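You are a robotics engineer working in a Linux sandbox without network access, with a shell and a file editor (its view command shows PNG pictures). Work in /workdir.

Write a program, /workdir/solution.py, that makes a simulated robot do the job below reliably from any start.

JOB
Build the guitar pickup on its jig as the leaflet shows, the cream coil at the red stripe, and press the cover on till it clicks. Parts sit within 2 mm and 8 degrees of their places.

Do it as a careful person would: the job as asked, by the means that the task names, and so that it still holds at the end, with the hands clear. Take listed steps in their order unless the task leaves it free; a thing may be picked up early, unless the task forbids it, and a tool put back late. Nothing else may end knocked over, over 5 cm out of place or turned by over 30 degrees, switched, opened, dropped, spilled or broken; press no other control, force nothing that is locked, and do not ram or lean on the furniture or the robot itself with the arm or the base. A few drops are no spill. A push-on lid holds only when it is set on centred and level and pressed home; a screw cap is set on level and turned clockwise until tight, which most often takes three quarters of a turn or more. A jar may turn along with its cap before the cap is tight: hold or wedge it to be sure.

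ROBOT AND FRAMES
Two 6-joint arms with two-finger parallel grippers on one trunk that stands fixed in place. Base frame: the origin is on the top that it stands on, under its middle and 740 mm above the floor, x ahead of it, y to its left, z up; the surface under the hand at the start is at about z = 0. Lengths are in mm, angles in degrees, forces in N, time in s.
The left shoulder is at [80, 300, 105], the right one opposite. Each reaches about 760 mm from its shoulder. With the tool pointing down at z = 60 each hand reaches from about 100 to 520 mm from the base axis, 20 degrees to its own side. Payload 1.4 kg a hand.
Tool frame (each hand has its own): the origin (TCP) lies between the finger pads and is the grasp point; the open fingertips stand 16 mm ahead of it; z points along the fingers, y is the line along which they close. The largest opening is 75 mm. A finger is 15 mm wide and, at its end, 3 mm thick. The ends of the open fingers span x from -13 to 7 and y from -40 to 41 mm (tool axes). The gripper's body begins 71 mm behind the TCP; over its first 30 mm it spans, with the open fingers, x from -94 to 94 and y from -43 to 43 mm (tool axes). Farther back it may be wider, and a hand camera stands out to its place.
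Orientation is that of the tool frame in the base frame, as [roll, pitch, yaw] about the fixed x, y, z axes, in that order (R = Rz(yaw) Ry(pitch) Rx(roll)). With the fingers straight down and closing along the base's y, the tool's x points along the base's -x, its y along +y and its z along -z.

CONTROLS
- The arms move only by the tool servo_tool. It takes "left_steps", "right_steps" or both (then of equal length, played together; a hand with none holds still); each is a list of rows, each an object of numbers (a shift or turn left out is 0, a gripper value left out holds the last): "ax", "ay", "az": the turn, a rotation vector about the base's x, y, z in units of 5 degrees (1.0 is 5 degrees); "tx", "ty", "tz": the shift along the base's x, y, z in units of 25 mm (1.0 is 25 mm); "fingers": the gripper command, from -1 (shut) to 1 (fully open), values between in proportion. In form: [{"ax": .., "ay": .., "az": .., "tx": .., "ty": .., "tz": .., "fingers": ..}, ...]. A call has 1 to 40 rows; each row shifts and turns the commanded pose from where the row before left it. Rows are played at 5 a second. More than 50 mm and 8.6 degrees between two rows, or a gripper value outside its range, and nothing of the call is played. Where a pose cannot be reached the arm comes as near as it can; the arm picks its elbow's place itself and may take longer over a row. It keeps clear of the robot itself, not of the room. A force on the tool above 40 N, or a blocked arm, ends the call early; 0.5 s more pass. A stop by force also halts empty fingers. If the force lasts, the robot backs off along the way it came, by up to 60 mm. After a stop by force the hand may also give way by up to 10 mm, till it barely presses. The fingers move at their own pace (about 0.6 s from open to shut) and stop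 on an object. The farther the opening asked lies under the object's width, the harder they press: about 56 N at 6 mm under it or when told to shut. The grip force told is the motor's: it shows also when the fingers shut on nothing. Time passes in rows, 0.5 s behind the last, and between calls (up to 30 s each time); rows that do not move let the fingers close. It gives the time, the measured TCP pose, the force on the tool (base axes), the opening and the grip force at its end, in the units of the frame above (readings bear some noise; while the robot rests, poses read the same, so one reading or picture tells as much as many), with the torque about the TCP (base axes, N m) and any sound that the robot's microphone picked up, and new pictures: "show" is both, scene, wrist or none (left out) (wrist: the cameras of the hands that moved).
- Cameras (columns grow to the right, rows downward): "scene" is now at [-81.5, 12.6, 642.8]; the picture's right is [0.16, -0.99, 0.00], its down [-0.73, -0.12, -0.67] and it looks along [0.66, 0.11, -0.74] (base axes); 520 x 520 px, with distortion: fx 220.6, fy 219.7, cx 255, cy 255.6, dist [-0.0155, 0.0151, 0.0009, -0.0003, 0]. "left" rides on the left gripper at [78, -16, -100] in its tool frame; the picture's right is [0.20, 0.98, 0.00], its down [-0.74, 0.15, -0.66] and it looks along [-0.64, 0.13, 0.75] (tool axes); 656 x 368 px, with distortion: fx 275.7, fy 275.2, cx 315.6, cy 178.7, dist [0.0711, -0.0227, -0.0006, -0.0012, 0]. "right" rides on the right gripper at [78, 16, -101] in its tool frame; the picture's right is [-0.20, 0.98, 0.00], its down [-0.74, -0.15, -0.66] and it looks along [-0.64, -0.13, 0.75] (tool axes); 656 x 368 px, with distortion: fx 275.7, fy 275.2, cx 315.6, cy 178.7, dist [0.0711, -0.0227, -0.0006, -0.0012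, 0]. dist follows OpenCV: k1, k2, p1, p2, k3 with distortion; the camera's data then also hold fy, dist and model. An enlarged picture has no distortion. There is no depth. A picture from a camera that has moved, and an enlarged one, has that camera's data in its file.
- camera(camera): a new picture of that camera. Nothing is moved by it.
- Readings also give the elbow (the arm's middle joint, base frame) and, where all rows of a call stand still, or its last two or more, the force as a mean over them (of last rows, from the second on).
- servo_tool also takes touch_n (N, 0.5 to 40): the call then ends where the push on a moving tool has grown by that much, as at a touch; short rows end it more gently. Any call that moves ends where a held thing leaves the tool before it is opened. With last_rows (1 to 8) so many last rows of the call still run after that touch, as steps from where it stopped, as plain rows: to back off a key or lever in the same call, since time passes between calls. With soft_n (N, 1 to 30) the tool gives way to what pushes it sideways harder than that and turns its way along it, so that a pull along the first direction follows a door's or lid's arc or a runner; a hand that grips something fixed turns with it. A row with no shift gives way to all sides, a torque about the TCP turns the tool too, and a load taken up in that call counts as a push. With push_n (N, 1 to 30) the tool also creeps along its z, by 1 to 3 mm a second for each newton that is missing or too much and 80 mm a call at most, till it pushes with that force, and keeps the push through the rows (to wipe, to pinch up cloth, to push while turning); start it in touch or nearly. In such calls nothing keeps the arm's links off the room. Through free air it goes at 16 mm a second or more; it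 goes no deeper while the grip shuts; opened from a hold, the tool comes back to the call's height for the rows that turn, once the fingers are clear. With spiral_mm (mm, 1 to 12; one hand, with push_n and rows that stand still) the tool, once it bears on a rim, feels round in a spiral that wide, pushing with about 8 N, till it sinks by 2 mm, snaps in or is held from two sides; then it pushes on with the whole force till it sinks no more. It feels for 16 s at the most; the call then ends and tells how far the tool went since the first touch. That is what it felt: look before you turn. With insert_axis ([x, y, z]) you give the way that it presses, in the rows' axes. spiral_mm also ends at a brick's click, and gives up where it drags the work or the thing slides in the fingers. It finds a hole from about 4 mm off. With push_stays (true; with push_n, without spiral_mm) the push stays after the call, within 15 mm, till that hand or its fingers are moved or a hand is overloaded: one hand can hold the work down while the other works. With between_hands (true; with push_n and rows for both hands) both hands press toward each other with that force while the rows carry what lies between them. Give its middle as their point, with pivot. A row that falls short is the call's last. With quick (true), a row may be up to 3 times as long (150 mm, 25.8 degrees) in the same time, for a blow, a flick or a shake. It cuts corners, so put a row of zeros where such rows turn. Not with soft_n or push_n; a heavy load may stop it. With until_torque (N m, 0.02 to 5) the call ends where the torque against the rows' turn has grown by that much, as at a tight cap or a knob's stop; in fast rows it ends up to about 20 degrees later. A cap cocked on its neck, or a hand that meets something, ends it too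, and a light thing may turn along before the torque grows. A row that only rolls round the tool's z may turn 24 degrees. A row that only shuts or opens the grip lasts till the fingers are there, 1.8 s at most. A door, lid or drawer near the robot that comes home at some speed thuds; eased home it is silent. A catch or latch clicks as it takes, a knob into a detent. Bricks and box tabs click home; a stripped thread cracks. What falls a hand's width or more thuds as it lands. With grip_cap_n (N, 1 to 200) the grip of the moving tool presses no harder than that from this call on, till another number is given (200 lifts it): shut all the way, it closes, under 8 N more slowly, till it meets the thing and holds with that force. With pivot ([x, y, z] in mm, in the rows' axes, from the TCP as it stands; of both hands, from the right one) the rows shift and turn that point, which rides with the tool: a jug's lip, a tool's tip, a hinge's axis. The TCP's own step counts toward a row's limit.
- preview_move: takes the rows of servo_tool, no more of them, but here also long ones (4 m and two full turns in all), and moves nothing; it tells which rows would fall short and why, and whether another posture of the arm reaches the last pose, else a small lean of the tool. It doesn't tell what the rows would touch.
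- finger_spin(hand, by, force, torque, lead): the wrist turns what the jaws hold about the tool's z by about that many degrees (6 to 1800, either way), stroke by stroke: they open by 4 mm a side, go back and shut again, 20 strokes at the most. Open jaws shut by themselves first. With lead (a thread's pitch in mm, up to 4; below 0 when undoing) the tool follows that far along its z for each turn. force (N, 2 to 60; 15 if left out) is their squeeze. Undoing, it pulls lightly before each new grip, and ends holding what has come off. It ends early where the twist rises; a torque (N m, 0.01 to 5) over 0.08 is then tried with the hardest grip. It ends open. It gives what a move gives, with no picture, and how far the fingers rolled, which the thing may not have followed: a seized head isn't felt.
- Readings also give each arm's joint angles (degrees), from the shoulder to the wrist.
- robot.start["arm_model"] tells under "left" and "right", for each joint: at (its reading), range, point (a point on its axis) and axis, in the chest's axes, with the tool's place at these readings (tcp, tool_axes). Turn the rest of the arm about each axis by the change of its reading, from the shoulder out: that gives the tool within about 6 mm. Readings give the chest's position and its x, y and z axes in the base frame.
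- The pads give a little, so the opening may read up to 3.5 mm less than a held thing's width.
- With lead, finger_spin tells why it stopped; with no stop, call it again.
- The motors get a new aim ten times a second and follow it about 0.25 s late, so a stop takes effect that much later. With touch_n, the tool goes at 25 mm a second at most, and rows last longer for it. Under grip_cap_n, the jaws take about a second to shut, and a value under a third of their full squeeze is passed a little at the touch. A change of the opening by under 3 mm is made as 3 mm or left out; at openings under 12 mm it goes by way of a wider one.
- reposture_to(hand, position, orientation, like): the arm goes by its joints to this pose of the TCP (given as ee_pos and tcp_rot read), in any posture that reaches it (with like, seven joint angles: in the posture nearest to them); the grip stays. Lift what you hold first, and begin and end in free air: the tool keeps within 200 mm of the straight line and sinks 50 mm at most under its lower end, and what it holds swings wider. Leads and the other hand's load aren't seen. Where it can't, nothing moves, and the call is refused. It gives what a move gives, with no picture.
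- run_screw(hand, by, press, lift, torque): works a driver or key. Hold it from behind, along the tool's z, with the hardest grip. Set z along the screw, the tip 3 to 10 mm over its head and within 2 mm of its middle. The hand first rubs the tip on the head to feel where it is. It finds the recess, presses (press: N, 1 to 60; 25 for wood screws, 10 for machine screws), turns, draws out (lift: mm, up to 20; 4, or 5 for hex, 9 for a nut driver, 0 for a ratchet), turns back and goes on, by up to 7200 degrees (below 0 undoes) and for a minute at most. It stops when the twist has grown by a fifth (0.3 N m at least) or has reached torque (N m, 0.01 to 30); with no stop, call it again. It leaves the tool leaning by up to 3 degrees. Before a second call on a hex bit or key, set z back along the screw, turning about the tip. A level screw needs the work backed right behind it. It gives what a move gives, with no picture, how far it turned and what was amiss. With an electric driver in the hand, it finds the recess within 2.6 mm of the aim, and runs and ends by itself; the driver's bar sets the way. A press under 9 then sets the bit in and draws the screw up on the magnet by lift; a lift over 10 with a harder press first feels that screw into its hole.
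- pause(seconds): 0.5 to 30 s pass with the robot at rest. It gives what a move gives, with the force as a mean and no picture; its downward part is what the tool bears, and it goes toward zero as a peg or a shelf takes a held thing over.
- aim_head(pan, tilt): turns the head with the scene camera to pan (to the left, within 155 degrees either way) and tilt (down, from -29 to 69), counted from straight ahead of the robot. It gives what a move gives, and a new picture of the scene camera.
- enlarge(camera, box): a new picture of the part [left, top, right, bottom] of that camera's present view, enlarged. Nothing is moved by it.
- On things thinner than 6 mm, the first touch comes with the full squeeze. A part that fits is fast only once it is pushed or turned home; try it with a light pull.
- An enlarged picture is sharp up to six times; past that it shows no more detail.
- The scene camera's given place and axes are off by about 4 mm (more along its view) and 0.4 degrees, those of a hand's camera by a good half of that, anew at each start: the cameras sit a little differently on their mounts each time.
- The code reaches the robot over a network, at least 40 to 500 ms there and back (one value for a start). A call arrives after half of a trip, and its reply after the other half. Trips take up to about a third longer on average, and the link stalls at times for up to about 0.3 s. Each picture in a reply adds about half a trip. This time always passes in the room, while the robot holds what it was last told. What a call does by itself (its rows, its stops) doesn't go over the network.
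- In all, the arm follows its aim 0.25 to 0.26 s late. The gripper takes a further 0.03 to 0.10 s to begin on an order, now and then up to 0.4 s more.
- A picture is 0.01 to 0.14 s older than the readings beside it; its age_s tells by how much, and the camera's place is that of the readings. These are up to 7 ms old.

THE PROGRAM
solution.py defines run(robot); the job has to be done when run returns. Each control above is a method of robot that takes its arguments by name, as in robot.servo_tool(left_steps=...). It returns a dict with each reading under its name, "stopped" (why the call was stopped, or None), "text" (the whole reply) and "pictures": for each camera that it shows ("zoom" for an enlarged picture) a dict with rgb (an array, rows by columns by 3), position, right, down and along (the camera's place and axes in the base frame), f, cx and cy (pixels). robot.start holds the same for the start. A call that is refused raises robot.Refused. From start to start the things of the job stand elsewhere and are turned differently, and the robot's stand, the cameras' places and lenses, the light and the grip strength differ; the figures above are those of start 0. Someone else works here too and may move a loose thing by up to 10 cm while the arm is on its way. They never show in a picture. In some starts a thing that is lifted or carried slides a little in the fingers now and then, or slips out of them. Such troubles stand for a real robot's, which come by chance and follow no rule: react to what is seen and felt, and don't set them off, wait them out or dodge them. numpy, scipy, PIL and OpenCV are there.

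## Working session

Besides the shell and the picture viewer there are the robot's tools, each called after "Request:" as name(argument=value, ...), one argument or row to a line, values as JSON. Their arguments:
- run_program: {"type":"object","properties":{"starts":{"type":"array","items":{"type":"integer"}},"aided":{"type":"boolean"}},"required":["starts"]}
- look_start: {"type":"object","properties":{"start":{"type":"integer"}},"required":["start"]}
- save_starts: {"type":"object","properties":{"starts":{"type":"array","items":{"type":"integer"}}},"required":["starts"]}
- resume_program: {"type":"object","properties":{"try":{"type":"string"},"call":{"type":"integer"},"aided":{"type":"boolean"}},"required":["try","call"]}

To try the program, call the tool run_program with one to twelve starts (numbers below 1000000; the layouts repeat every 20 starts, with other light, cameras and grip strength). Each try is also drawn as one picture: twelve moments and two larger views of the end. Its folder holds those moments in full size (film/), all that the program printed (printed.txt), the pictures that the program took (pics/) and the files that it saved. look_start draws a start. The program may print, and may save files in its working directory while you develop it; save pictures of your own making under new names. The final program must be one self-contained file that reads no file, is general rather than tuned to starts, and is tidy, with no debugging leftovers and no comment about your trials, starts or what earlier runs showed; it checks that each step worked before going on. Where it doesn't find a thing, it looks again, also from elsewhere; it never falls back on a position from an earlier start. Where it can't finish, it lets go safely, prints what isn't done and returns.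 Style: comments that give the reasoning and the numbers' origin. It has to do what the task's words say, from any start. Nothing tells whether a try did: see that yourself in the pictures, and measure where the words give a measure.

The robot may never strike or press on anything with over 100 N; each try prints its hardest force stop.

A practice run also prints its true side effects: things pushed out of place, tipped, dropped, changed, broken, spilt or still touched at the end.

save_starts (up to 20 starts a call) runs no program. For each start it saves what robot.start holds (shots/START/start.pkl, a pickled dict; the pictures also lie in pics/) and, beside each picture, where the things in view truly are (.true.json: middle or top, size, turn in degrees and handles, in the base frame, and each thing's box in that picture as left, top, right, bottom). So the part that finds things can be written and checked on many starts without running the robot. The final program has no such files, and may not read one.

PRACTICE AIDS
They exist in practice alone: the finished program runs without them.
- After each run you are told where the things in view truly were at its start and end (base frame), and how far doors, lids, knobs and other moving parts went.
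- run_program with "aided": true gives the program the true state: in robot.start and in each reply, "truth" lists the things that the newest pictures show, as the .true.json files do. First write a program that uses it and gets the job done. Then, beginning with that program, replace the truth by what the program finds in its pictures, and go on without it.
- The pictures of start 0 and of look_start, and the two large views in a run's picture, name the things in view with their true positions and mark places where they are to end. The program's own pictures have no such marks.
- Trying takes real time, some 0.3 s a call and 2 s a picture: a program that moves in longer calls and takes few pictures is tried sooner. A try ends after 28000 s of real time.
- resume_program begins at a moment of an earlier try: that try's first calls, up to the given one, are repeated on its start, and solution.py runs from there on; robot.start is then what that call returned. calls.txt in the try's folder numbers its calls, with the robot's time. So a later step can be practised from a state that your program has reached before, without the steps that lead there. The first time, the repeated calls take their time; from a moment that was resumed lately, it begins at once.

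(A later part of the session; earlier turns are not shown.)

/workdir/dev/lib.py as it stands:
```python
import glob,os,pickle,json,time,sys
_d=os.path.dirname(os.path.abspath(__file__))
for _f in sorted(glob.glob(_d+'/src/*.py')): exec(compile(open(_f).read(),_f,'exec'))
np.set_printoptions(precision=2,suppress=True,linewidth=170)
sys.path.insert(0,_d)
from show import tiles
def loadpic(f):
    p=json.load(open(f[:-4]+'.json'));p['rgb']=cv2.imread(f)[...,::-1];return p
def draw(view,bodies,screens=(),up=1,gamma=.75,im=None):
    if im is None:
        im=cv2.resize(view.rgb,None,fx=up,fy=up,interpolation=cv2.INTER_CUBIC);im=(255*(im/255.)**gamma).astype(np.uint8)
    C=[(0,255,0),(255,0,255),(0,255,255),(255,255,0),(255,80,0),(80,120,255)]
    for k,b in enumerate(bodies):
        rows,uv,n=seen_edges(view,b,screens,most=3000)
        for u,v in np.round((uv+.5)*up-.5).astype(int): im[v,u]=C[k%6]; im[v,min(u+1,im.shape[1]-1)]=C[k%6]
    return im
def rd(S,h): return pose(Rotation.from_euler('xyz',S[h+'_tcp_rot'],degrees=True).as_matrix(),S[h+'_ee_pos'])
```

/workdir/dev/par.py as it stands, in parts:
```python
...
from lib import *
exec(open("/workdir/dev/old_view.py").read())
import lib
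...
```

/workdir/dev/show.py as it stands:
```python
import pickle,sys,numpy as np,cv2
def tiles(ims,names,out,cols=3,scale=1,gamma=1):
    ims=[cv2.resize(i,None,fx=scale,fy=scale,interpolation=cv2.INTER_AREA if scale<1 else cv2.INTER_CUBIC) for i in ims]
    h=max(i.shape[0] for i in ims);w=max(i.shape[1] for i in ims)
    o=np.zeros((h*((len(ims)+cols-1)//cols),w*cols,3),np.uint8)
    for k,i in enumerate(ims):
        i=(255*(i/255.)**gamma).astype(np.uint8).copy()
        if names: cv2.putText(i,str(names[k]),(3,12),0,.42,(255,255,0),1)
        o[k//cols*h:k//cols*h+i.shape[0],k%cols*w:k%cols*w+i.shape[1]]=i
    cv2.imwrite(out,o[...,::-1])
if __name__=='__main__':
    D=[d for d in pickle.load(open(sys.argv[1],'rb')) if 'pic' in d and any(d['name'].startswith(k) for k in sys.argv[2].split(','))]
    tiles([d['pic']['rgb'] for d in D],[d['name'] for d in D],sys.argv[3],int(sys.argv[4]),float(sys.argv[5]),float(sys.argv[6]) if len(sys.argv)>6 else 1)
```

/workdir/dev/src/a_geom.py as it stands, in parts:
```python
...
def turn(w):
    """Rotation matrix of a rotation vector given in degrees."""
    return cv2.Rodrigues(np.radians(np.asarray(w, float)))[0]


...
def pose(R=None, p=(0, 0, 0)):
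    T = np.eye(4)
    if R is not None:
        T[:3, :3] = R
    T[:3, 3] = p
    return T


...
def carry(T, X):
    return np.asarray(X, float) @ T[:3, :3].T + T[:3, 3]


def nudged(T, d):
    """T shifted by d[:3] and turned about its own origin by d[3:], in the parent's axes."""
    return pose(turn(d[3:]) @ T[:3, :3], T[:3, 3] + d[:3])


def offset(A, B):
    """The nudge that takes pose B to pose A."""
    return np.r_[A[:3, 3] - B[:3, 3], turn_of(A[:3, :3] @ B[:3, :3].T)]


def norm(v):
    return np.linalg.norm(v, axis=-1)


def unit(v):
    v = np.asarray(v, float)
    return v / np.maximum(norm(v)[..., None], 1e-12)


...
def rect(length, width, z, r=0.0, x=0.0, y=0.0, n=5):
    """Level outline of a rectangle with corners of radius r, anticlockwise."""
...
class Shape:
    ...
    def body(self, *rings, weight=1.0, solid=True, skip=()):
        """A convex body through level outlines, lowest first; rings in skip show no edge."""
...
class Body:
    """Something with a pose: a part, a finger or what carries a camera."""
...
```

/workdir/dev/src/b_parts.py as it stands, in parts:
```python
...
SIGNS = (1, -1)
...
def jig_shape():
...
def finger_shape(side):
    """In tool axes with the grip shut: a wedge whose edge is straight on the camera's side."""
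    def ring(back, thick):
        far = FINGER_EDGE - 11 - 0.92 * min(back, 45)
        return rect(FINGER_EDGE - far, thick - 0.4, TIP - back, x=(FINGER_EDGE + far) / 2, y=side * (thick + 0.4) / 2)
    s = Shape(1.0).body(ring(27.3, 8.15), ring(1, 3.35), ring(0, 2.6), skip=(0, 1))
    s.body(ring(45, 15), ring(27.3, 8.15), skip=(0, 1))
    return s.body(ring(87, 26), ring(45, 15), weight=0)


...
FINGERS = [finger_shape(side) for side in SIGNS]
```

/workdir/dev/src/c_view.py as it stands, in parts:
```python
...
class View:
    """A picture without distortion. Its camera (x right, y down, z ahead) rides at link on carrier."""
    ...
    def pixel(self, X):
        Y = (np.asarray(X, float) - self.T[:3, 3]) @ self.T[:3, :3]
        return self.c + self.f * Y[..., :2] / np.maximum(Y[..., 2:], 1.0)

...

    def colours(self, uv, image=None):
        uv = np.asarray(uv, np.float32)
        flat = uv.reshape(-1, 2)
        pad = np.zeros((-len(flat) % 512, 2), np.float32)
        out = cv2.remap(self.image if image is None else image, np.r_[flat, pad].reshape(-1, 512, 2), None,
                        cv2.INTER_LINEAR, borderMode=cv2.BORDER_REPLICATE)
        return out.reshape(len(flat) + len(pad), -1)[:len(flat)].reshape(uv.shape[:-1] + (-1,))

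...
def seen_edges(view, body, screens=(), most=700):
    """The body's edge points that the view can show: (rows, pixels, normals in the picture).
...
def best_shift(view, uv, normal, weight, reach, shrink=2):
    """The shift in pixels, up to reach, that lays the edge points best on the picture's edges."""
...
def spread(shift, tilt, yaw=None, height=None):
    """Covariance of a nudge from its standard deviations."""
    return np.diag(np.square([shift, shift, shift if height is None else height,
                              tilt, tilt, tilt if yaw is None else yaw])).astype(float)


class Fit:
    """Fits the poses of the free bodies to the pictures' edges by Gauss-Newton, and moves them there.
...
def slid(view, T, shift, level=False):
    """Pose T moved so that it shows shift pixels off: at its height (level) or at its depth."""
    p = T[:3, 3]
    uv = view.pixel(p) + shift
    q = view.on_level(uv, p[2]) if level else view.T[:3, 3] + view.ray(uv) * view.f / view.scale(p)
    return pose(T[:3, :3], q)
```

View /workdir/pics/t.png

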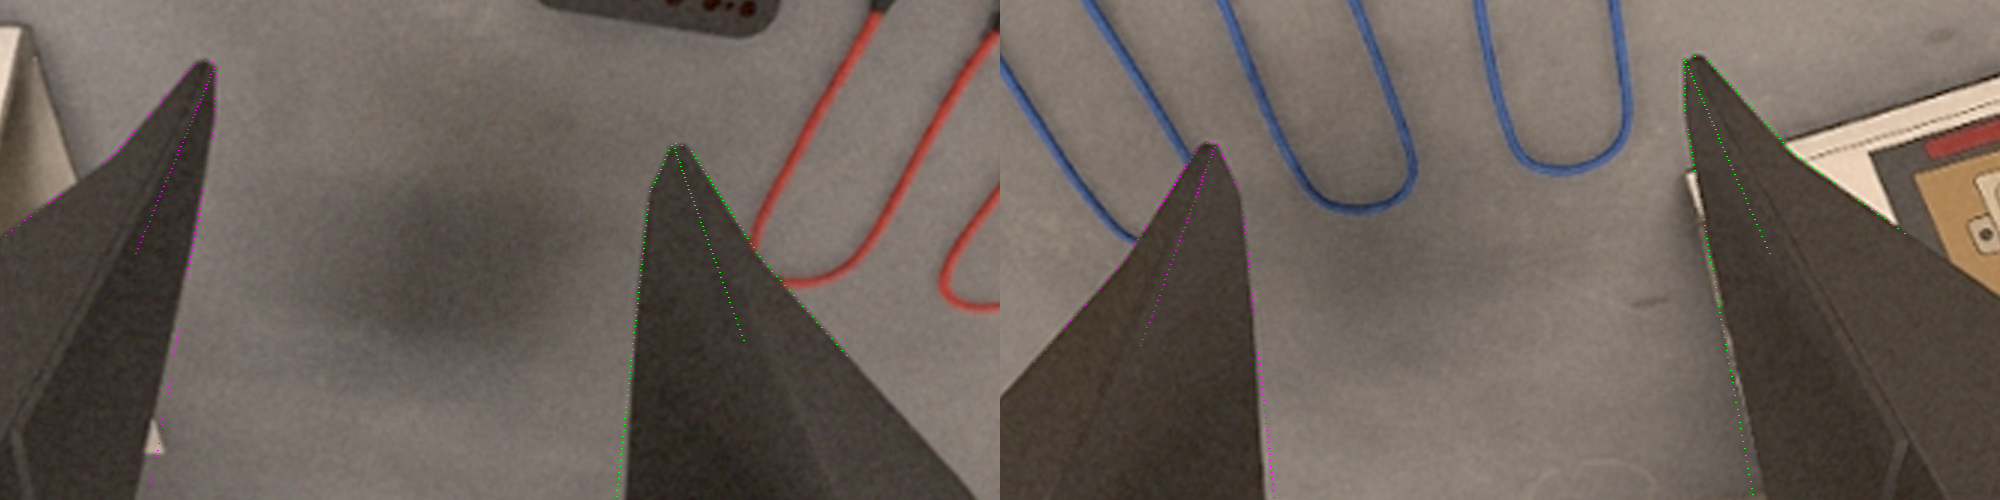

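```bash
cd /workdir/dev; python3 - <<'E'
s=open('src/b_parts.py').read()
s=s.replace("min(back, 45)","min(back, 36.5)").replace("s.body(ring(45, 15), ring(27.3, 8.15), skip=(0, 1))","s.body(ring(36.5, 11.7), ring(27.3, 8.15), skip=(0, 1))").replace("s.body(ring(87, 26), ring(45, 15), weight=0)","s.body(ring(87, 28), ring(36.5, 11.7), weight=0)")
open('src/b_parts.py','w').write(s)
E
cat > src/d_arm.py <<'E'
# ---------------------------------------------------------------- an arm

JOINTS = [0, 1, 3, 4, 5, 6]   # the readings' third joint is a dummy
BASE, SHOULDER, ELBOW = 0, 1, 2
OPEN = 75.0


def tool_down(yaw=0.0, lean=0.0):
    """Fingers down, closing along the base's y turned by yaw; a lean above 0 lowers the camera."""
    return turn([0, 0, 180 + yaw]) @ turn([180, 0, 0]) @ turn([0, -lean, 0])


class Arm(Body):
    """One arm, driven joint by joint. T is the tool's true pose, as well as it is known.

    The true joint angles differ from the read ones by bias, which the hand's camera keeps up to date."""

    def __init__(self, robot, hand):
        super().__init__(np.eye(4))
        self.robot, self.hand = robot, hand
        model, chest = robot.start["arm_model"][hand], np.array(robot.start["chest position"]).round()
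        self.axes = unit(np.array(model["axis"])[JOINTS])
        self.points = np.array(model["point"])[JOINTS] + chest
        self.zero, self.limits = np.array(model["at"])[JOINTS], np.array(model["range"])[JOINTS]
        self.home = pose(Rotation.from_matrix(np.array(model["tool_axes"]).T).as_matrix(), model["tcp"] + chest)
        self.bias, self.doubt = np.zeros(6), np.eye(6) * 1.5 ** 2
        self.band = np.full((2, 6), 0.8)
        self.q = np.array(robot.start[hand + "_joint angles"])[JOINTS]
        self.note(robot.start)
        self.aim = self.q.copy()
        self.lens = View(robot.start["pictures"][hand])
        self.told_mount = inv(self.chain(self.q)[0]) @ self.lens.told
        self.mount = self.told_mount

    def chain(self, q):
        """The tool's pose at these joint angles, and its nudge per degree of each joint."""
        T, axes, points = np.eye(4), [], []
        for axis, point, by in zip(self.axes, self.points, q - self.zero):
            axes.append(T[:3, :3] @ axis)
            points.append(carry(T, point))
            R = turn(axis * by)
            T = T @ pose(R, point - R @ point)
        T = T @ self.home
        return T, np.r_[np.radians(np.cross(axes, T[:3, 3] - points)).T, np.transpose(axes)]

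    def solve(self, T, q):
        """The joint angles near q that give pose T, or None."""
        for _ in range(25):
            now, J = self.chain(q)
            step = np.linalg.lstsq(J, offset(T, now), rcond=1e-5)[0]
            q = q + step * min(1.0, 25 / max(np.abs(step).max(), 1e-9))
            if np.abs(step).max() < 2e-3:
                return q if norm(offset(T, now)) < 0.1 else None
        return None

    def posture(self, T, margin=3.0):
        """True joint angles for pose T with the elbow up and that margin to all limits, or None."""
        out = T[:2, 3] - self.points[BASE, :2]
        q = np.array([np.degrees(np.arctan2(out[1], out[0])) * self.axes[BASE, 2], 20, 90, 60, 90, 0])
        now, J = self.chain(q)
        q[5] = np.clip(offset(T, now)[3:] @ J[3:, 5], -150, 150)
        q = self.solve(T, q)
        if q is None or np.minimum(q - self.bias - self.limits[:, 0], self.limits[:, 1] - q + self.bias).min() < margin:
            return None
        return q

    def note(self, reply):
        """Takes a reply's readings. The pose is read finer than the joint angles, so they come from it."""
        h = self.hand
        R = Rotation.from_euler("xyz", reply[h + "_tcp_rot"], degrees=True).as_matrix()
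        self.q = np.array(reply[h + "_joint angles"])[JOINTS]
        self.read(pose(R, reply[h + "_ee_pos"]))
        self.opening, self.squeeze = reply[h + "_grip_width"], reply[h + "_finger_force"]
        self.force = np.array(reply[h + "_force"])
        return reply

    def read(self, T):
        q = self.solve(T, self.q)
        self.q = self.q if q is None else q
        self.T, self.J = self.chain(self.q + self.bias)

    def play(self, aims, opening=None, **options):
        """One row for each of these joint aims."""
        rows, before = [], self.chain(self.aim)[0]
        for q in aims:
            T = self.chain(q)[0]
            rows.append(dict(zip(("tx", "ty", "tz", "ax", "ay", "az"), offset(T, before) / np.repeat([25, 5], 3))))
            before = T
        if opening is not None:
            rows[0]["fingers"] = 2 * opening / OPEN - 1
        for k in range(0, len(rows), 40):
            reply = self.note(self.robot.servo_tool(**{self.hand + "_steps": rows[k:k + 40]}, **options))
            self.aim = np.array(aims[min(k + 40, len(rows)) - 1])
            if reply["stopped"]:
                break
        return reply

    def steps(self, a, b, shift=35.0, spin=7.5):
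        """Joint aims from a to b, no more than that many mm and degrees apart."""
        J = self.chain((a + b) / 2)[1]
        d = J @ (b - a)
        n = int(max(1, np.ceil(1.15 * max(norm(d[:3]) / shift, norm(d[3:]) / spin, np.abs(b - a).max() / 12))))
        return [a + (b - a) * k / n for k in range(1, n + 1)]

    def fingers(self):
        """The two fingers as bodies in the tool's frame."""
        return [Body(at(y=side * max(self.opening, 0) / 2), shape) for side, shape in zip(SIGNS, FINGERS)]

    def picture(self, points=None, least=110):
        """An enlarged picture round these points in the tool's frame; all of the view without any."""
        lens = self.lens
        lens.carrier, lens.link = Body(self.mount), np.eye(4)
        box = lens.box(points, least)
        view = View(self.robot.enlarge(camera=self.hand, box=box)["pictures"]["zoom"])
        self.read(view.told @ inv(self.told_mount))
        view.carrier, view.link = self, self.mount
        return view
E
python3 - <<'E'
s=open('src/c_view.py').read()
s=s.replace('''    def colours(self''','''    def box(self, X, least):
        """A box of the picture's own shape round these points, at least that wide."""
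        uv = np.array([[0, 0], self.size]) if X is None else self.pixel(X).clip(0, self.size)
        share = min(1.0, max(least / self.size[0], *((np.ptp(uv, axis=0) + 8) / self.size)))
        corner = ((uv.min(0) + uv.max(0) - share * self.size) / 2).clip(0, (1 - share) * self.size)
        return [int(v) for v in np.r_[corner, corner + share * self.size]]

    def colours(self''')
open('src/c_view.py','w').write(s)
E
cat > ../solution.py <<'E'
import sys; sys.path.insert(0,'/workdir/dev')
from lib import *
def go(a,T,**k):
    q=a.posture(T);return a.play(a.steps(a.aim,q-a.bias),**k)
def calib(a):
    v=a.picture(np.array([[x,y,z] for x in(-25,6) for y in(-48,48) for z in (-15,20)]));cam=Body(a.mount);v.carrier=cam;v.link=np.eye(4);F=a.fingers();best=None
    for dx,dy in itertools.product((-3,0,3),(-3,0,3)):
        cam.T=nudged(a.told_mount,np.r_[dx,dy,0,0,0,0]);f=Fit({cam:spread(3,.25)},[(v,b,()) for b in F],(16,10,6,4,3,2),{cam:a.told_mount});q=f.share[F[0]]+f.share[F[1]]
        if best is None or q>best[0]:best=(q,cam.T)
    a.mount=best[1];return best[0],offset(a.mount,a.told_mount)
def see(a,jig,wide):
    for k in range(2 if wide else 1):
        v=a.picture(None if wide and not k else carry(inv(a.T)@jig.T,rect(110,56,25)))
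        if wide:
            rows,uv,n=seen_edges(v,jig);sh,q=best_shift(v,uv,n,jig.shape.edges[rows,12],25,1 if not k else 2)
            a.T=nudged(a.T,np.r_[jig.p-slid(v,jig.T,sh)[:3,3],0,0,0])
        for r in ((8,6,4,3),(3,2,2)):
            scr=[(Body(a.T@b.T,b.shape),.5) for b in a.fingers()]
            f=Fit({a:spread(5,3)},[(v,jig,scr)],r)
        a.bias=a.solve(a.T,a.q+a.bias)-a.q
    return v,f
def run(robot):
    log=[];out=open('log.txt','w')
    def P(*a):print(*a,file=out,flush=True)
    T={t['name']:t for t in robot.start['truth']};bp=np.array(T['pickup baseplate']['centre'])
    jy={325:80,125:-120}[int(bp[1])];jig=Body(at(300,jy,0,-90),jig_shape());rng=np.random.default_rng(0)
    for h in ('left','right'):
        a=Arm(robot,h);P(h,calib(a));home=a.q.copy()
        r=robot.reposture_to(hand=h,position=list(a.p+[0,0,3]),orientation=list(Rotation.from_matrix(a.T[:3,:3]).as_euler('xyz',degrees=True)));a.aim=a.solve(nudged(a.T,np.r_[0,0,3,0,0,0]),a.q);a.note(r);P('rep',r['t'],a.q-a.aim,a.force)
        s=-1 if h=='left' else 1
        for yaw,z in ((0,90),(0,62),(s*45,62),(s*90,62)):
            go(a,pose(tool_down(yaw),[300,jy,z]),opening=10)
            v,f=see(a,jig,True);P(yaw,z,'bias',a.bias,'lag',a.q-a.aim,round(f.share[jig],2),round(f.count[jig]),np.sqrt(np.diag(f.cov[a])))
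            if z>80 or abs(yaw)==45: continue
            for k in range(8):
                j=k%6 if k<6 else k-5
                for sg in (1,-1):
                    q0=a.q.copy();A=np.zeros(6);A[j]=sg*(1.6 if j!=1 else 2.2)*(1 if k<6 else .8);T0=a.T.copy()
                    a.play([q0+A,q0]);Tr=a.T.copy();b0=a.bias.copy();v,f=see(a,jig,False)
                    P(j,sg,'dq',a.q-q0,'dbias',a.bias-b0,'unread',offset(a.T,Tr),round(f.share[jig],2))
        cv2.imwrite(f'{h}.png',draw(v,[jig])[...,::-1])
        a.play(a.steps(a.aim,home))
E
```

```text
(no output)
```

Request:
run_program(
  starts=[0,6],
  aided=true,
)

```text
start 0: the program crashed; ended at 55 s after 81 calls; force stops 0; side effects: none; picture: runs/012_start0/film.png
truly, at the start (base frame, mm): pickup baseplate middle [350.0, 325.0, 29.0], turned -90.0 degrees; bar magnet middle [350.0, 240.0, 23.0], turned -90.0 degrees; maple spacer middle [300.0, 240.0, 23.0], turned -90.0 degrees; maple spacer middle [255.0, 240.0, 23.0], turned -90.0 degrees; cream coil bobbin middle [230.0, 359.0, 18.0], turned -18.0 degrees; black coil bobbin middle [400.0, 349.0, 6.0], turned -90.0 degrees; gold pole piece middle [397.0, -208.0, 9.0], turned -20.0 degrees; open pickup cover middle [374.0, -106.0, 22.0], turned -91.0 degrees; blue mini plug middle [374.0, -288.0, 5.0], turned 90.0 degrees; blue mini plug middle [374.0, -322.0, 5.0], turned 90.0 degrees; blue mini plug middle [374.0, -252.0, 5.0], turned 90.0 degrees; blue harness lead middle [449.0, -270.0, 2.0]; blue mini plug middle [374.0, -358.0, 5.0], turned 90.0 degrees; blue harness lead middle [449.0, -340.0, 2.0]; coil parts board middle [305.0, 285.0, 14.0], turned -90.0 degrees; blue mini plug middle [374.0, -392.0,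 5.0], turned 90.0 degrees
truly, at the end (base frame, mm): pickup baseplate middle [350.0, 325.0, 29.0], turned -90.0 degrees; bar magnet middle [350.0, 240.0, 23.0], turned -90.0 degrees; maple spacer middle [300.0, 240.0, 23.0], turned -90.0 degrees; maple spacer middle [255.0, 240.0, 23.0], turned -90.0 degrees; cream coil bobbin middle [230.0, 359.0, 18.0], turned -18.0 degrees; black coil bobbin middle [400.0, 349.0, 6.0], turned -90.0 degrees; gold pole piece middle [397.0, -208.0, 9.0], turned -20.0 degrees; open pickup cover middle [374.0, -106.0, 22.0], turned -91.0 degrees; blue mini plug middle [374.0, -288.0, 5.0], turned 90.0 degrees; blue mini plug middle [374.0, -322.0, 5.0], turned 90.0 degrees; blue mini plug middle [374.0, -252.0, 5.0], turned 90.0 degrees; blue harness lead middle [449.0, -270.0, 2.0]; blue mini plug middle [374.0, -358.0, 5.0], turned 90.0 degrees; blue harness lead middle [449.0, -340.0, 2.0]; coil parts board middle [305.0, 285.0, 14.0], turned -90.0 degrees; blue mini plug middle [374.0, -392.0, 5.0], turned 90.0 degrees
Traceback (most recent call last):
  File "solution.py", line 32, in run
    go(a,pose(tool_down(yaw),[300,jy,z]),opening=10)
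    ~~^^^^^^^^^^^^^^^^^^^^^^^^^^^^^^^^^^^^^^^^^^^^^^
  File "solution.py", line 4, in go
    q=a.posture(T);return a.play(a.steps(a.aim,q-a.bias),**k)
                                               ~^~~~~~~
TypeError: unsupported operand type(s) for -: 'NoneType' and 'float'

start 6: the program crashed; ended at 1 s after 2 calls; force stops 0; side effects: none; picture: runs/012_start6/film.png
truly, at the start (base frame, mm): pickup baseplate middle [350.0, 125.0, 29.0], turned -90.0 degrees; bar magnet middle [350.0, 40.0, 23.0], turned -90.0 degrees; maple spacer middle [300.0, 40.0, 23.0], turned -90.0 degrees; maple spacer middle [255.0, 40.0, 23.0], turned -90.0 degrees; cream coil bobbin middle [204.0, 115.0, 6.0], turned -72.0 degrees; black coil bobbin middle [297.0, 125.0, 18.0], turned -90.0 degrees; silver pole piece middle [397.0, -365.0, 9.0], turned 5.0 degrees; silver pole piece middle [394.0, -233.0, 9.0], turned -163.0 degrees; silver pole piece middle [378.0, -264.0, 21.0], turned -61.0 degrees; silver pole piece middle [364.0, -220.0, 2.0], turned 0.0 degrees; gold pole piece middle [322.0, -424.0, 9.0], turned 62.0 degrees; gold pole piece middle [345.0, -381.0, 21.0], turned -141.0 degrees; open pickup cover middle [334.0, -314.0, 22.0], turned 76.0 degrees; red mini plug middle [374.0, 282.0, 5.0], turned 90.0 degrees; red mini plug middle [374.0, 318.0, 5.0], turned 90.0 degrees; red mini plug middle [374.0, 248.0, 5.0], turned 90.0 degrees
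truly, at the end (base frame, mm): pickup baseplate middle [350.0, 125.0, 29.0], turned -90.0 degrees; bar magnet middle [350.0, 40.0, 23.0], turned -90.0 degrees; maple spacer middle [300.0, 40.0, 23.0], turned -90.0 degrees; maple spacer middle [255.0, 40.0, 23.0], turned -90.0 degrees; cream coil bobbin middle [204.0, 115.0, 6.0], turned -72.0 degrees; black coil bobbin middle [297.0, 125.0, 18.0], turned -90.0 degrees; silver pole piece middle [397.0, -365.0, 9.0], turned 5.0 degrees; silver pole piece middle [394.0, -233.0, 9.0], turned -163.0 degrees; silver pole piece middle [378.0, -264.0, 21.0], turned -61.0 degrees; silver pole piece middle [364.0, -220.0, 2.0], turned 0.0 degrees; gold pole piece middle [322.0, -424.0, 9.0], turned 62.0 degrees; gold pole piece middle [345.0, -381.0, 21.0], turned -141.0 degrees; open pickup cover middle [334.0, -314.0, 22.0], turned 76.0 degrees; red mini plug middle [374.0, 282.0, 5.0], turned 90.0 degrees; red mini plug middle [374.0, 318.0, 5.0], turned 90.0 degrees; red mini plug middle [374.0, 248.0, 5.0], turned 90.0 degrees
Traceback (most recent call last):
  File "solution.py", line 32, in run
    go(a,pose(tool_down(yaw),[300,jy,z]),opening=10)
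    ~~^^^^^^^^^^^^^^^^^^^^^^^^^^^^^^^^^^^^^^^^^^^^^^
  File "solution.py", line 4, in go
    q=a.posture(T);return a.play(a.steps(a.aim,q-a.bias),**k)
                                               ~^~~~~~~
TypeError: unsupported operand type(s) for -: 'NoneType' and 'float'
```

```bash
cd /workdir/dev; cat ../runs/012_start0/log.txt | cut -c1-200; python3 - <<'E'
from lib import *
class R: start=pickle.load(open('/workdir/shots/6/start.pkl','rb'))
a=Arm(R,'left');print(a.limits.T,a.axes,a.points,a.zero,a.home)
for yaw in (0,-45,-90):
    T=pose(tool_down(yaw),[300,-120,90]);print(a.posture(T,-100))
E
```

```text
left (np.float64(1.2621450438055222), array([-1.8 ,  0.08,  0.25, -0.09, -0.08,  0.06]))
rep 1.2 [ 0.03 -0.1   0.8  -0.49  0.01 -0.03] [-3.2 -0.6 -2.2]
0 90 bias [-0.93  2.05 -1.87  2.35  0.04 -3.33] lag [-0.01  1.65 -1.3   0.79 -0.66 -0.49] 0.73 514 [0.12 0.18 0.1  0.13 0.11 0.06]
0 62 bias [-0.91  1.91 -1.67  2.31  0.28 -3.11] lag [-0.25  1.68 -1.08  1.02 -0.54 -0.41] 0.72 486 [0.06 0.11 0.09 0.12 0.11 0.07]
0 1 dq [ 0.39  0.03  0.03  0.04 -0.1  -0.03] dbias [ 0.34 -0.06 -0.   -0.09  0.11  0.08] unread [-0.68 -1.36  0.39 -0.05 -0.17 -0.24] 0.69
0 -1 dq [-0.58  0.01  0.05 -0.03 -0.01  0.02] dbias [ 0.23 -1.52  1.72 -1.47  0.93  0.59] unread [-0.63  1.31  0.43 -0.08 -1.64  0.35] 0.51
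1 1 dq [-0.18  0.12  0.02 -0.   -0.   -0.02] dbias [-0.46  1.54 -1.81  1.52 -0.99 -0.67] unread [ 1.25 -0.82  0.02 -0.09  1.56 -0.11] 0.71
1 -1 dq [-0.09 -0.05  0.01 -0.05  0.    0.01] dbias [ 0.1   0.03 -0.05  0.08  0.03  0.03] unread [-0.5  -0.46 -0.03  0.06  0.02 -0.  ] 0.7
2 1 dq [-0.05  0.01  0.31  0.07 -0.02 -0.06] dbias [ 0.05 -0.01  0.   -0.06  0.02  0.06] unread [ 0.39 -0.27  0.29 -0.08 -0.06  0.08] 0.7
2 -1 dq [ 0.04 -0.   -0.37 -0.03  0.02  0.04] dbias [-0.05 -0.03  0.06 -0.   -0.03 -0.07] unread [-0.13  0.39  0.05 -0.03  0.03  0.05] 0.71
3 1 dq [-0.03  0.03 -0.06  0.46 -0.   -0.03] dbias [ 0.02 -0.05  0.09 -0.02 -0.01  0.02] unread [-0.1   0.05  0.04 -0.03  0.03  0.06] 0.72
3 -1 dq [ 0.04 -0.   -0.01 -0.45  0.    0.  ] dbias [-0.03  0.03 -0.03 -0.08  0.01  0.02] unread [ 0.58 -0.07  0.19 -0.07 -0.1   0.07] 0.71
4 1 dq [ 0.   -0.04  0.05 -0.08  0.27  0.06] dbias [-0.02  0.04 -0.04  0.07 -0.01 -0.09] unread [0.12 0.25 0.16 0.06 0.1  0.02] 0.71
4 -1 dq [ 0.02  0.06 -0.05  0.01 -0.39 -0.01] dbias [ 0.01 -0.02 -0.01  0.05 -0.02  0.08] unread [-0.16 -0.11  0.42  0.04  0.03  0.12] 0.71
5 1 dq [-0.01 -0.02  0.02 -0.03 -0.05  0.47] dbias [-0.01 -0.02  0.03 -0.01  0.02 -0.  ] unread [ 0.05  0.01  0.21 -0.01  0.    0.03] 0.71
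5 -1 dq [ 0.04  0.02 -0.   -0.    0.   -0.2 ] dbias [-0.05 -0.03  0.02 -0.01 -0.02 -0.06] unread [ 0.16  0.11  0.2  -0.04  0.02  0.08] 0.71
1 1 dq [-0.01  0.1  -0.    0.02 -0.    0.  ] dbias [ 0.03  0.04 -0.05  0.02  0.02  0.02] unread [ 0.11 -0.2   0.15 -0.01  0.01  0.01] 0.7
1 -1 dq [-0.01 -0.02  0.    0.02  0.01 -0.01] dbias [ 0.    0.    0.01 -0.03 -0.03 -0.01] unread [ 0.07 -0.05  0.04 -0.06  0.01  0.1 ] 0.7
2 1 dq [-0.04  0.01  0.04  0.03 -0.01 -0.03] dbias [ 0.06 -0.    0.01 -0.02  0.04  0.05] unread [ 0.03 -0.06  0.27  0.04 -0.06  0.02] 0.71
2 -1 dq [ 0.06 -0.05 -0.39 -0.04 -0.01  0.04] dbias [-0.08  0.03 -0.05  0.12 -0.02 -0.07] unread [0.04 0.62 0.23 0.05 0.12 0.02] 0.72
-45 62 bias [-1.11  1.94 -1.78  2.42  0.2  -3.18] lag [-0.32 -0.48  0.92  0.18 -0.44  0.73] 0.75 442 [0.11 0.13 0.15 0.15 0.18 0.08]
-90 62 bias [-1.14  1.64 -1.12  1.79  0.19 -3.26] lag [-0.22  1.15 -0.44  0.33 -0.41  0.95] 0.73 413 [0.18 0.1  0.16 0.17 0.25 0.08]
0 1 dq [ 0.5   0.05  0.06  0.03 -0.09 -0.11] dbias [ 0.43 -0.2   0.26 -0.17  0.45  0.02] unread [-1.52  0.12 -0.03  0.29 -0.42 -0.41] 0.59
0 -1 dq [-0.35  0.06 -0.07 -0.02 -0.01  0.01] dbias [-0.43  0.12 -0.28  0.19 -0.35 -0.09] unread [ 1.06  0.97  0.24 -0.08  0.26  0.41] 0.73
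1 1 dq [-0.02  0.12  0.08  0.   -0.    0.01] dbias [ 0.07 -0.03  0.05 -0.13  0.07  0.06] unread [-0.54  0.04 -0.14  0.07 -0.11 -0.01] 0.74
1 -1 dq [-0.01 -0.1   0.   -0.01  0.01 -0.  ] dbias [ 0.04 -0.08  0.07 -0.05  0.03  0.03] unread [-0.6   0.46  0.1   0.09 -0.02  0.01] 0.73
2 1 dq [-0.08 -0.03  0.59  0.12  0.03 -0.02] dbias [ 0.21 -0.12  0.32 -0.36  0.19  0.18] unread [-1.06 -0.   -0.41  0.09 -0.22  0.04] 0.75
2 -1 dq [-0.11  0.01 -0.45 -0.02 -0.05 -0.05] dbias [-0.01  0.17 -0.33  0.32 -0.15 -0.11] unread [-0.33  0.23  0.59  0.1   0.22 -0.06] 0.74
3 1 dq [0.03 0.04 0.01 0.27 0.01 0.04] dbias [ 0.   -0.13  0.11 -0.06  0.04  0.01] unread [-0.46  0.63  0.22  0.02 -0.1   0.06] 0.74
3 -1 dq [ 0.05 -0.03  0.   -0.29  0.01  0.02] dbias [-0.08  0.13 -0.13  0.02 -0.07 -0.09] unread [ 0.    0.49 -0.43  0.06  0.04  0.01] 0.74
4 1 dq [ 0.03 -0.02  0.05 -0.07  0.23  0.01] dbias [-0.03  0.02 -0.05  0.09 -0.02  0.01] unread [-0.53  0.85  0.33  0.14  0.02  0.04] 0.74
4 -1 dq [-0.02  0.02 -0.02 -0.03 -0.31 -0.01] dbias [ 0.09 -0.15  0.2  -0.14  0.12  0.11] unread [-0.85  0.54 -0.07  0.11 -0.16  0.02] 0.74
5 1 dq [-0.    0.03 -0.04  0.03 -0.02  0.31] dbias [-0.03  0.01 -0.01  0.03 -0.03 -0.05] unread [-0.18  0.68 -0.11  0.09  0.06  0.09] 0.73
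5 -1 dq [ 0.   -0.03  0.    0.04  0.01 -0.24] dbias [ 0.05 -0.02  0.07 -0.11  0.07  0.03] unread [-0.49  0.36  0.    0.11 -0.08  0.06] 0.73
1 1 dq [ 0.    0.01 -0.03  0.03 -0.   -0.04] dbias [-0.01 -0.03  0.06 -0.06 -0.02  0.03] unread [-0.54  0.43  0.06  0.08  0.03  0.08] 0.73
1 -1 dq [ 0.03 -0.01  0.01 -0.01  0.    0.01] dbias [-0.03  0.04 -0.05  0.06 -0.01 -0.02] unread [-0.4   0.5   0.19  0.14  0.06  0.03] 0.73
2 1 dq [ 0.08  0.03  0.24 -0.04  0.    0.02] dbias [-0.08 -0.01 -0.02  0.05 -0.01 -0.04] unread [-0.11  0.54  0.25  0.11 -0.02  0.09] 0.74
2 -1 dq [-0.03 -0.   -0.08 -0.01 -0.   -0.01] dbias [ 0.08 -0.07  0.07 -0.08  0.08  0.08] unread [-0.49  0.09  0.08  0.12 -0.11  0.08] 0.73
right (np.float64(1.3207106001000863), array([-3.42, -1.29,  3.62, -0.02, -0.11,  0.09]))
rep 55.1 [ 0.03 -0.08  0.78 -0.6   0.01 -0.03] [-2.6 -0.7 -1.6]
[[-148.  -88.    2.  -88.    2. -118.]
 [ 173.  118.  175.   88.  178.  118.]] [[ 0.    0.   -1.  ]
 [ 0.01  1.    0.  ]
 [ 0.01  1.    0.  ]
 [ 0.01  1.    0.  ]
 [ 1.   -0.01 -0.01]
 [ 0.01  0.01  1.  ]] [[ 60.  300.   64.1]
 [ 80.  299.8 105. ]
 [192.1 298.8 344. ]
 [444.1 296.7 353.8]
 [482.7 296.4 279.3]
 [442.7 296.3 244.5]] [ 0.49 25.13 76.42 79.19 89.3   0.72] [[ -1.    -0.    -0.01 397.1 ]
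 [ -0.     1.    -0.01 294.5 ]
 [  0.01  -0.01  -1.   114.1 ]
 [  0.     0.     0.     1.  ]]
None
None
None
```

```bash
cd /workdir/dev
cat > an1.py <<'E'
from lib import *
class R: start=pickle.load(open('/workdir/shots/0/start.pkl','rb'))
a=Arm(R,'left');a.mount=nudged(a.told_mount,np.r_[-1.8,.08,.25,-.09,-.08,.06]);a.opening=10
a.bias=np.array([-.93,2.05,-1.87,2.35,.04,-3.33]);jig=Body(at(300,80,0,-90),jig_shape())
fs=sorted(glob.glob('/workdir/runs/012_start0/pics/*_zoom.png'))[1:-1];prev=None
for f in fs:
    v=View(loadpic(f));a.read(v.told@inv(a.told_mount));v.carrier,v.link=a,a.mount
    if v.f<400: continue
    scr=[(Body(a.T@b.T,b.shape),.5) for b in a.fingers()]
    rows,uv,n=seen_edges(v,jig,scr);sh,q=best_shift(v,uv,n,jig.shape.edges[rows,12],20,2)
    a.T=nudged(a.T,np.r_[jig.p-slid(v,jig.T,sh)[:3,3],0,0,0])
    for r in ((8,6,4,3),(3,2,2,2)):
        scr=[(Body(a.T@b.T,b.shape),.5) for b in a.fingers()]
        F=Fit({a:spread(5,3)},[(v,jig,scr)],r)
    qt=a.solve(a.T,a.q+a.bias);b=qt-a.q
    if prev: print(f[-12:-9],'dq',a.q-prev[0],'true',qt-prev[1],'dT',offset(a.T,prev[2])[:3],round(F.share[jig],2))
    prev=(a.q.copy(),qt,a.T.copy());a.bias=b
E
python3 an1.py; cat ../runs/012_start0/pics/020_zoom.json; head -c 1500 ../runs/012_start0/calls.txt
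```

```text
008 dq [ 0.69 -1.1   7.28 -8.23  0.08  3.41] true [ 0.72 -1.24  7.47 -8.26  0.33  3.65] dT [ -3.08  -4.37 -26.77] 0.72
011 dq [ 0.39  0.03  0.03  0.04 -0.1  -0.03] true [ 0.72 -0.06  0.06 -0.08 -0.02  0.02] dT [-2.76 -3.08  0.07] 0.69
013 dq [-0.58  0.01  0.05 -0.03 -0.01  0.02] true [-0.93  0.09 -0.1   0.09  0.05  0.06] dT [ 3.74  3.92 -0.05] 0.72
015 dq [-0.18  0.12  0.02 -0.   -0.   -0.02] true [-0.04  0.09  0.05 -0.05 -0.1  -0.1 ] dT [-0.11  0.1  -0.63] 0.71
017 dq [-0.09 -0.05  0.01 -0.05  0.    0.01] true [ 0.02 -0.02 -0.04  0.04  0.04  0.04] dT [ 0.05 -0.06  0.24] 0.7
020 dq [-0.05  0.01  0.31  0.07 -0.02 -0.06] true [-0.01 -0.01  0.33  0.01 -0.02 -0.02] dT [-1.34  1.05 -1.1 ] 0.7
022 dq [ 0.04 -0.   -0.37 -0.03  0.02  0.04] true [-0.   -0.02 -0.33 -0.02  0.01  0.  ] dT [ 1.43 -1.05  1.23] 0.71
024 dq [-0.03  0.03 -0.06  0.46 -0.   -0.03] true [-0.01 -0.02  0.03  0.43 -0.02 -0.03] dT [-1.54  1.2   0.35] 0.72
026 dq [ 0.04 -0.   -0.01 -0.45  0.    0.  ] true [ 0.01  0.03 -0.04 -0.52  0.02  0.02] dT [ 1.85 -1.44 -0.41] 0.71
029 dq [ 0.   -0.04  0.05 -0.08  0.27  0.06] true [-0.02 -0.    0.01 -0.01  0.26 -0.02] dT [ 0.52  0.71 -0.16] 0.71
031 dq [ 0.02  0.06 -0.05  0.01 -0.39 -0.01] true [ 0.02  0.03 -0.04  0.04 -0.43  0.04] dT [-0.8  -1.13  0.24] 0.71
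033 dq [-0.01 -0.02  0.02 -0.03 -0.05  0.47] true [-0.01 -0.04  0.04 -0.04 -0.02  0.48] dT [ 0.01 -0.36  0.05] 0.71
035 dq [ 0.04  0.02 -0.   -0.    0.   -0.2 ] true [-0.01 -0.01  0.01 -0.01 -0.02 -0.26] dT [0.   0.21 0.  ] 0.71
038 dq [-0.01  0.1  -0.    0.02 -0.    0.  ] true [ 0.01  0.15 -0.06  0.05  0.02  0.03] dT [-0.03 -0.   -0.54] 0.7
040 dq [-0.01 -0.02  0.    0.02  0.01 -0.01] true [-0.01 -0.02  0.01 -0.01 -0.02 -0.02] dT [ 0.02 -0.    0.05] 0.7
042 dq [-0.04  0.01  0.04  0.03 -0.01 -0.03] true [0.01 0.   0.05 0.01 0.02 0.02] dT [-0.23  0.17 -0.21] 0.71
044 dq [ 0.06 -0.05 -0.39 -0.04 -0.01  0.04] true [-0.02 -0.01 -0.44  0.08 -0.03 -0.03] dT [ 1.54 -1.12  1.72] 0.72
048 dq [  5.22   0.03  -0.83   0.08   0.1  -39.29] true [  4.89   0.09  -0.83   0.12  -0.04 -39.34] dT [-4.99  4.66  2.46] 0.75
051 dq [  5.35  -1.19   2.45  -0.96   0.17 -39.82] true [  5.32  -1.5    3.12  -1.59   0.16 -39.9 ] dT [ 1.88 -4.05 -4.79] 0.73
053 dq [ 0.5   0.05  0.06  0.03 -0.09 -0.11] true [ 0.98 -0.07  0.12 -0.12  0.22 -0.02] dT [-3.35 -3.61 -0.06] 0.72
056 dq [-0.35  0.06 -0.07 -0.02 -0.01  0.01] true [-0.83  0.11 -0.17  0.17 -0.22 -0.16] dT [2.91 2.95 0.06] 0.73
058 dq [-0.02  0.12  0.08  0.   -0.    0.01] true [ 0.07  0.08  0.16 -0.15  0.09  0.09] dT [-0.29  0.08 -1.02] 0.74
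060 dq [-0.01 -0.1   0.   -0.01  0.01 -0.  ] true [ 0.05 -0.21  0.11 -0.1   0.07  0.06] dT [-0.05 -0.08  0.67] 0.73
062 dq [-0.08 -0.03  0.59  0.12  0.03 -0.02] true [ 0.11 -0.1   0.85 -0.18  0.18  0.13] dT [-2.53  2.56 -2.59] 0.74
064 dq [-0.11  0.01 -0.45 -0.02 -0.05 -0.05] true [-0.12  0.14 -0.73  0.26 -0.19 -0.14] dT [ 1.86 -1.78  1.97] 0.74
067 dq [0.03 0.04 0.01 0.27 0.01 0.04] true [ 0.03 -0.09  0.13  0.22  0.06  0.06] dT [-1.03  1.09  0.17] 0.74
069 dq [ 0.05 -0.03  0.   -0.29  0.01  0.02] true [-0.05  0.12 -0.17 -0.23 -0.09 -0.1 ] dT [ 1.22 -1.26 -0.23] 0.74
071 dq [ 0.03 -0.02  0.05 -0.07  0.23  0.01] true [ 0.   -0.03  0.03 -0.    0.23  0.03] dT [0.39 0.52 0.17] 0.74
073 dq [-0.02  0.02 -0.02 -0.03 -0.31 -0.01] true [ 0.07 -0.13  0.17 -0.17 -0.19  0.09] dT [-0.82 -0.6  -0.17] 0.73
076 dq [-0.    0.03 -0.04  0.03 -0.02  0.31] true [-0.02  0.03 -0.04  0.04 -0.04  0.27] dT [-0.2   0.02 -0.02] 0.72
078 dq [ 0.   -0.03  0.    0.04  0.01 -0.24] true [ 0.04 -0.03  0.04 -0.04  0.07 -0.22] dT [ 0.14 -0.02  0.01] 0.73
080 dq [ 0.    0.01 -0.03  0.03 -0.   -0.04] true [-0.01 -0.03  0.04 -0.04 -0.02 -0.01] dT [-0.01  0.02 -0.02] 0.73
082 dq [ 0.03 -0.01  0.01 -0.01  0.    0.01] true [-0.01  0.04 -0.06  0.06 -0.03 -0.03] dT [ 0.03 -0.01  0.03] 0.73
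085 dq [ 0.08  0.03  0.24 -0.04  0.    0.02] true [ 0.01  0.01  0.23 -0.01  0.01  0.  ] dT [-0.81  0.82 -0.88] 0.74
087 dq [-0.03 -0.   -0.08 -0.01 -0.   -0.01] true [ 0.06 -0.06 -0.01 -0.09  0.1   0.08] dT [ 0.27 -0.4   0.38] 0.73
{"position": [220.6, 57.7, 159.0], "right": [-0.2482, 0.9687, -0.0116], "down": [0.7321, 0.1953, 0.6525], "along": [0.6344, 0.1535, -0.7577], "f": 762.9, "cx": 339.7, "cy": 349.4, "age_s": 0.04}1 0.1 s enlarge
2 1.2 s reposture_to
3 3.5 s servo_tool
4 3.6 s enlarge
5 3.9 s enlarge
6 4.9 s servo_tool
7 5.0 s enlarge
8 5.3 s enlarge
9 6.4 s servo_tool
10 6.5 s enlarge
11 7.7 s servo_tool
12 7.8 s enlarge
13 8.9 s servo_tool
14 9.1 s enlarge
15 10.2 s servo_tool
16 10.3 s enlarge
17 11.4 s servo_tool
18 11.6 s enlarge
19 12.7 s servo_tool
20 12.8 s enlarge
21 14.0 s servo_tool
22 14.1 s enlarge
23 15.2 s servo_tool
24 15.3 s enlarge
25 16.5 s servo_tool
26 16.6 s enlarge
27 17.7 s servo_tool
28 17.8 s enlarge
29 19.0 s servo_tool
30 19.1 s enlarge
31 20.2 s servo_tool
32 20.3 s enlarge
33 21.5 s servo_tool
34 21.6 s enlarge
35 22.7 s servo_tool
36 22.8 s enlarge
37 24.0 s servo_tool
38 24.1 s enlarge
39 25.2 s servo_tool
40 25.3 s enlarge
41 27.5 s servo_tool
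42 27.6 s enlarge
43 27.9 s enlarge
44 30.0 s servo_tool
45 30.1 s enlarge
46 30.4 s enlarge
47 31.6 s servo_tool
48 31.7 s enlarge
49 32.8 s servo_tool
50 32.9 s enlarge
51 34.0 s servo_tool
52 34.2 s enlarge
53 35.3 s servo_tool
54 35.4 s enlarge
55 36.5 s servo_tool
56 36.6 s enlarge
57 37.8 s servo_tool
58 37.9 s enlarge
59 39.0 s servo_tool
60 39.1 s enlarge
61 40.3 s servo_tool
62 40.4 s enlarge
63 41.5 s servo_tool
64 41.6 s enlarge
65 42.8 s servo_tool
66 42.9 s enlarge
67 44.0 s servo_tool
68 44.1 s enlarge
69 45.3 s servo_tool
70 45.4 s enlarge
71 46.5 s servo_tool
72 46.6 s enlarge
73 47.8 s servo_tool
74 47.9 s enlarge
75 49.0 s servo_tool
76 49.2 s enlarge
77 50.3 s servo_tool
78 50.4 s enlarge
79 54.
```

```bash
cd /workdir/dev
cat > ../solution.py <<'E'
import sys; sys.path.insert(0,'/workdir/dev')
from lib import *
def run(robot):
    log=[];rng=np.random.default_rng(1)
    for h,s,P in (('left',-1,[300,-100,100]),('right',1,[300,-120,100])):
        a=Arm(robot,h);home=a.q.copy();T=nudged(a.T,np.r_[0,0,3,0,0,0])
        a.note(robot.reposture_to(hand=h,position=list(T[:3,3]),orientation=list(Rotation.from_matrix(T[:3,:3]).as_euler('xyz',degrees=True))));a.aim=a.solve(T,a.q)
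        q=a.posture(pose(tool_down(s*90,20 if s<0 else 0),P));a.play(a.steps(a.aim,q),opening=10)
        for k in range(110):
            q0=a.q.copy();n=1+(k%3==2)
            A=rng.uniform(.6,3,6)*np.array([1,1.4,1,1,1,1])*(rng.random(6)<.7)*np.where(rng.random(6)<.5+.4*np.clip(q-q0,-1,1),1,-1)
            back=q0+np.sign(A)*np.clip(abs(A)-np.array([1,2,1,1,1,1]),0,9)*(.4 if n==1 else .8)
            r=a.play([q0+A]*n+[back])
            log.append(dict(h=h,n=n,A=A,m=a.q-q0,lag=a.aim-a.q,J=a.J.copy(),F=np.r_[r[h+'_force'],r[h+'_moment']]))
        a.play(a.steps(a.aim,home))
    pickle.dump(log,open('log.pkl','wb'))
E
```

```text
(no output)
```

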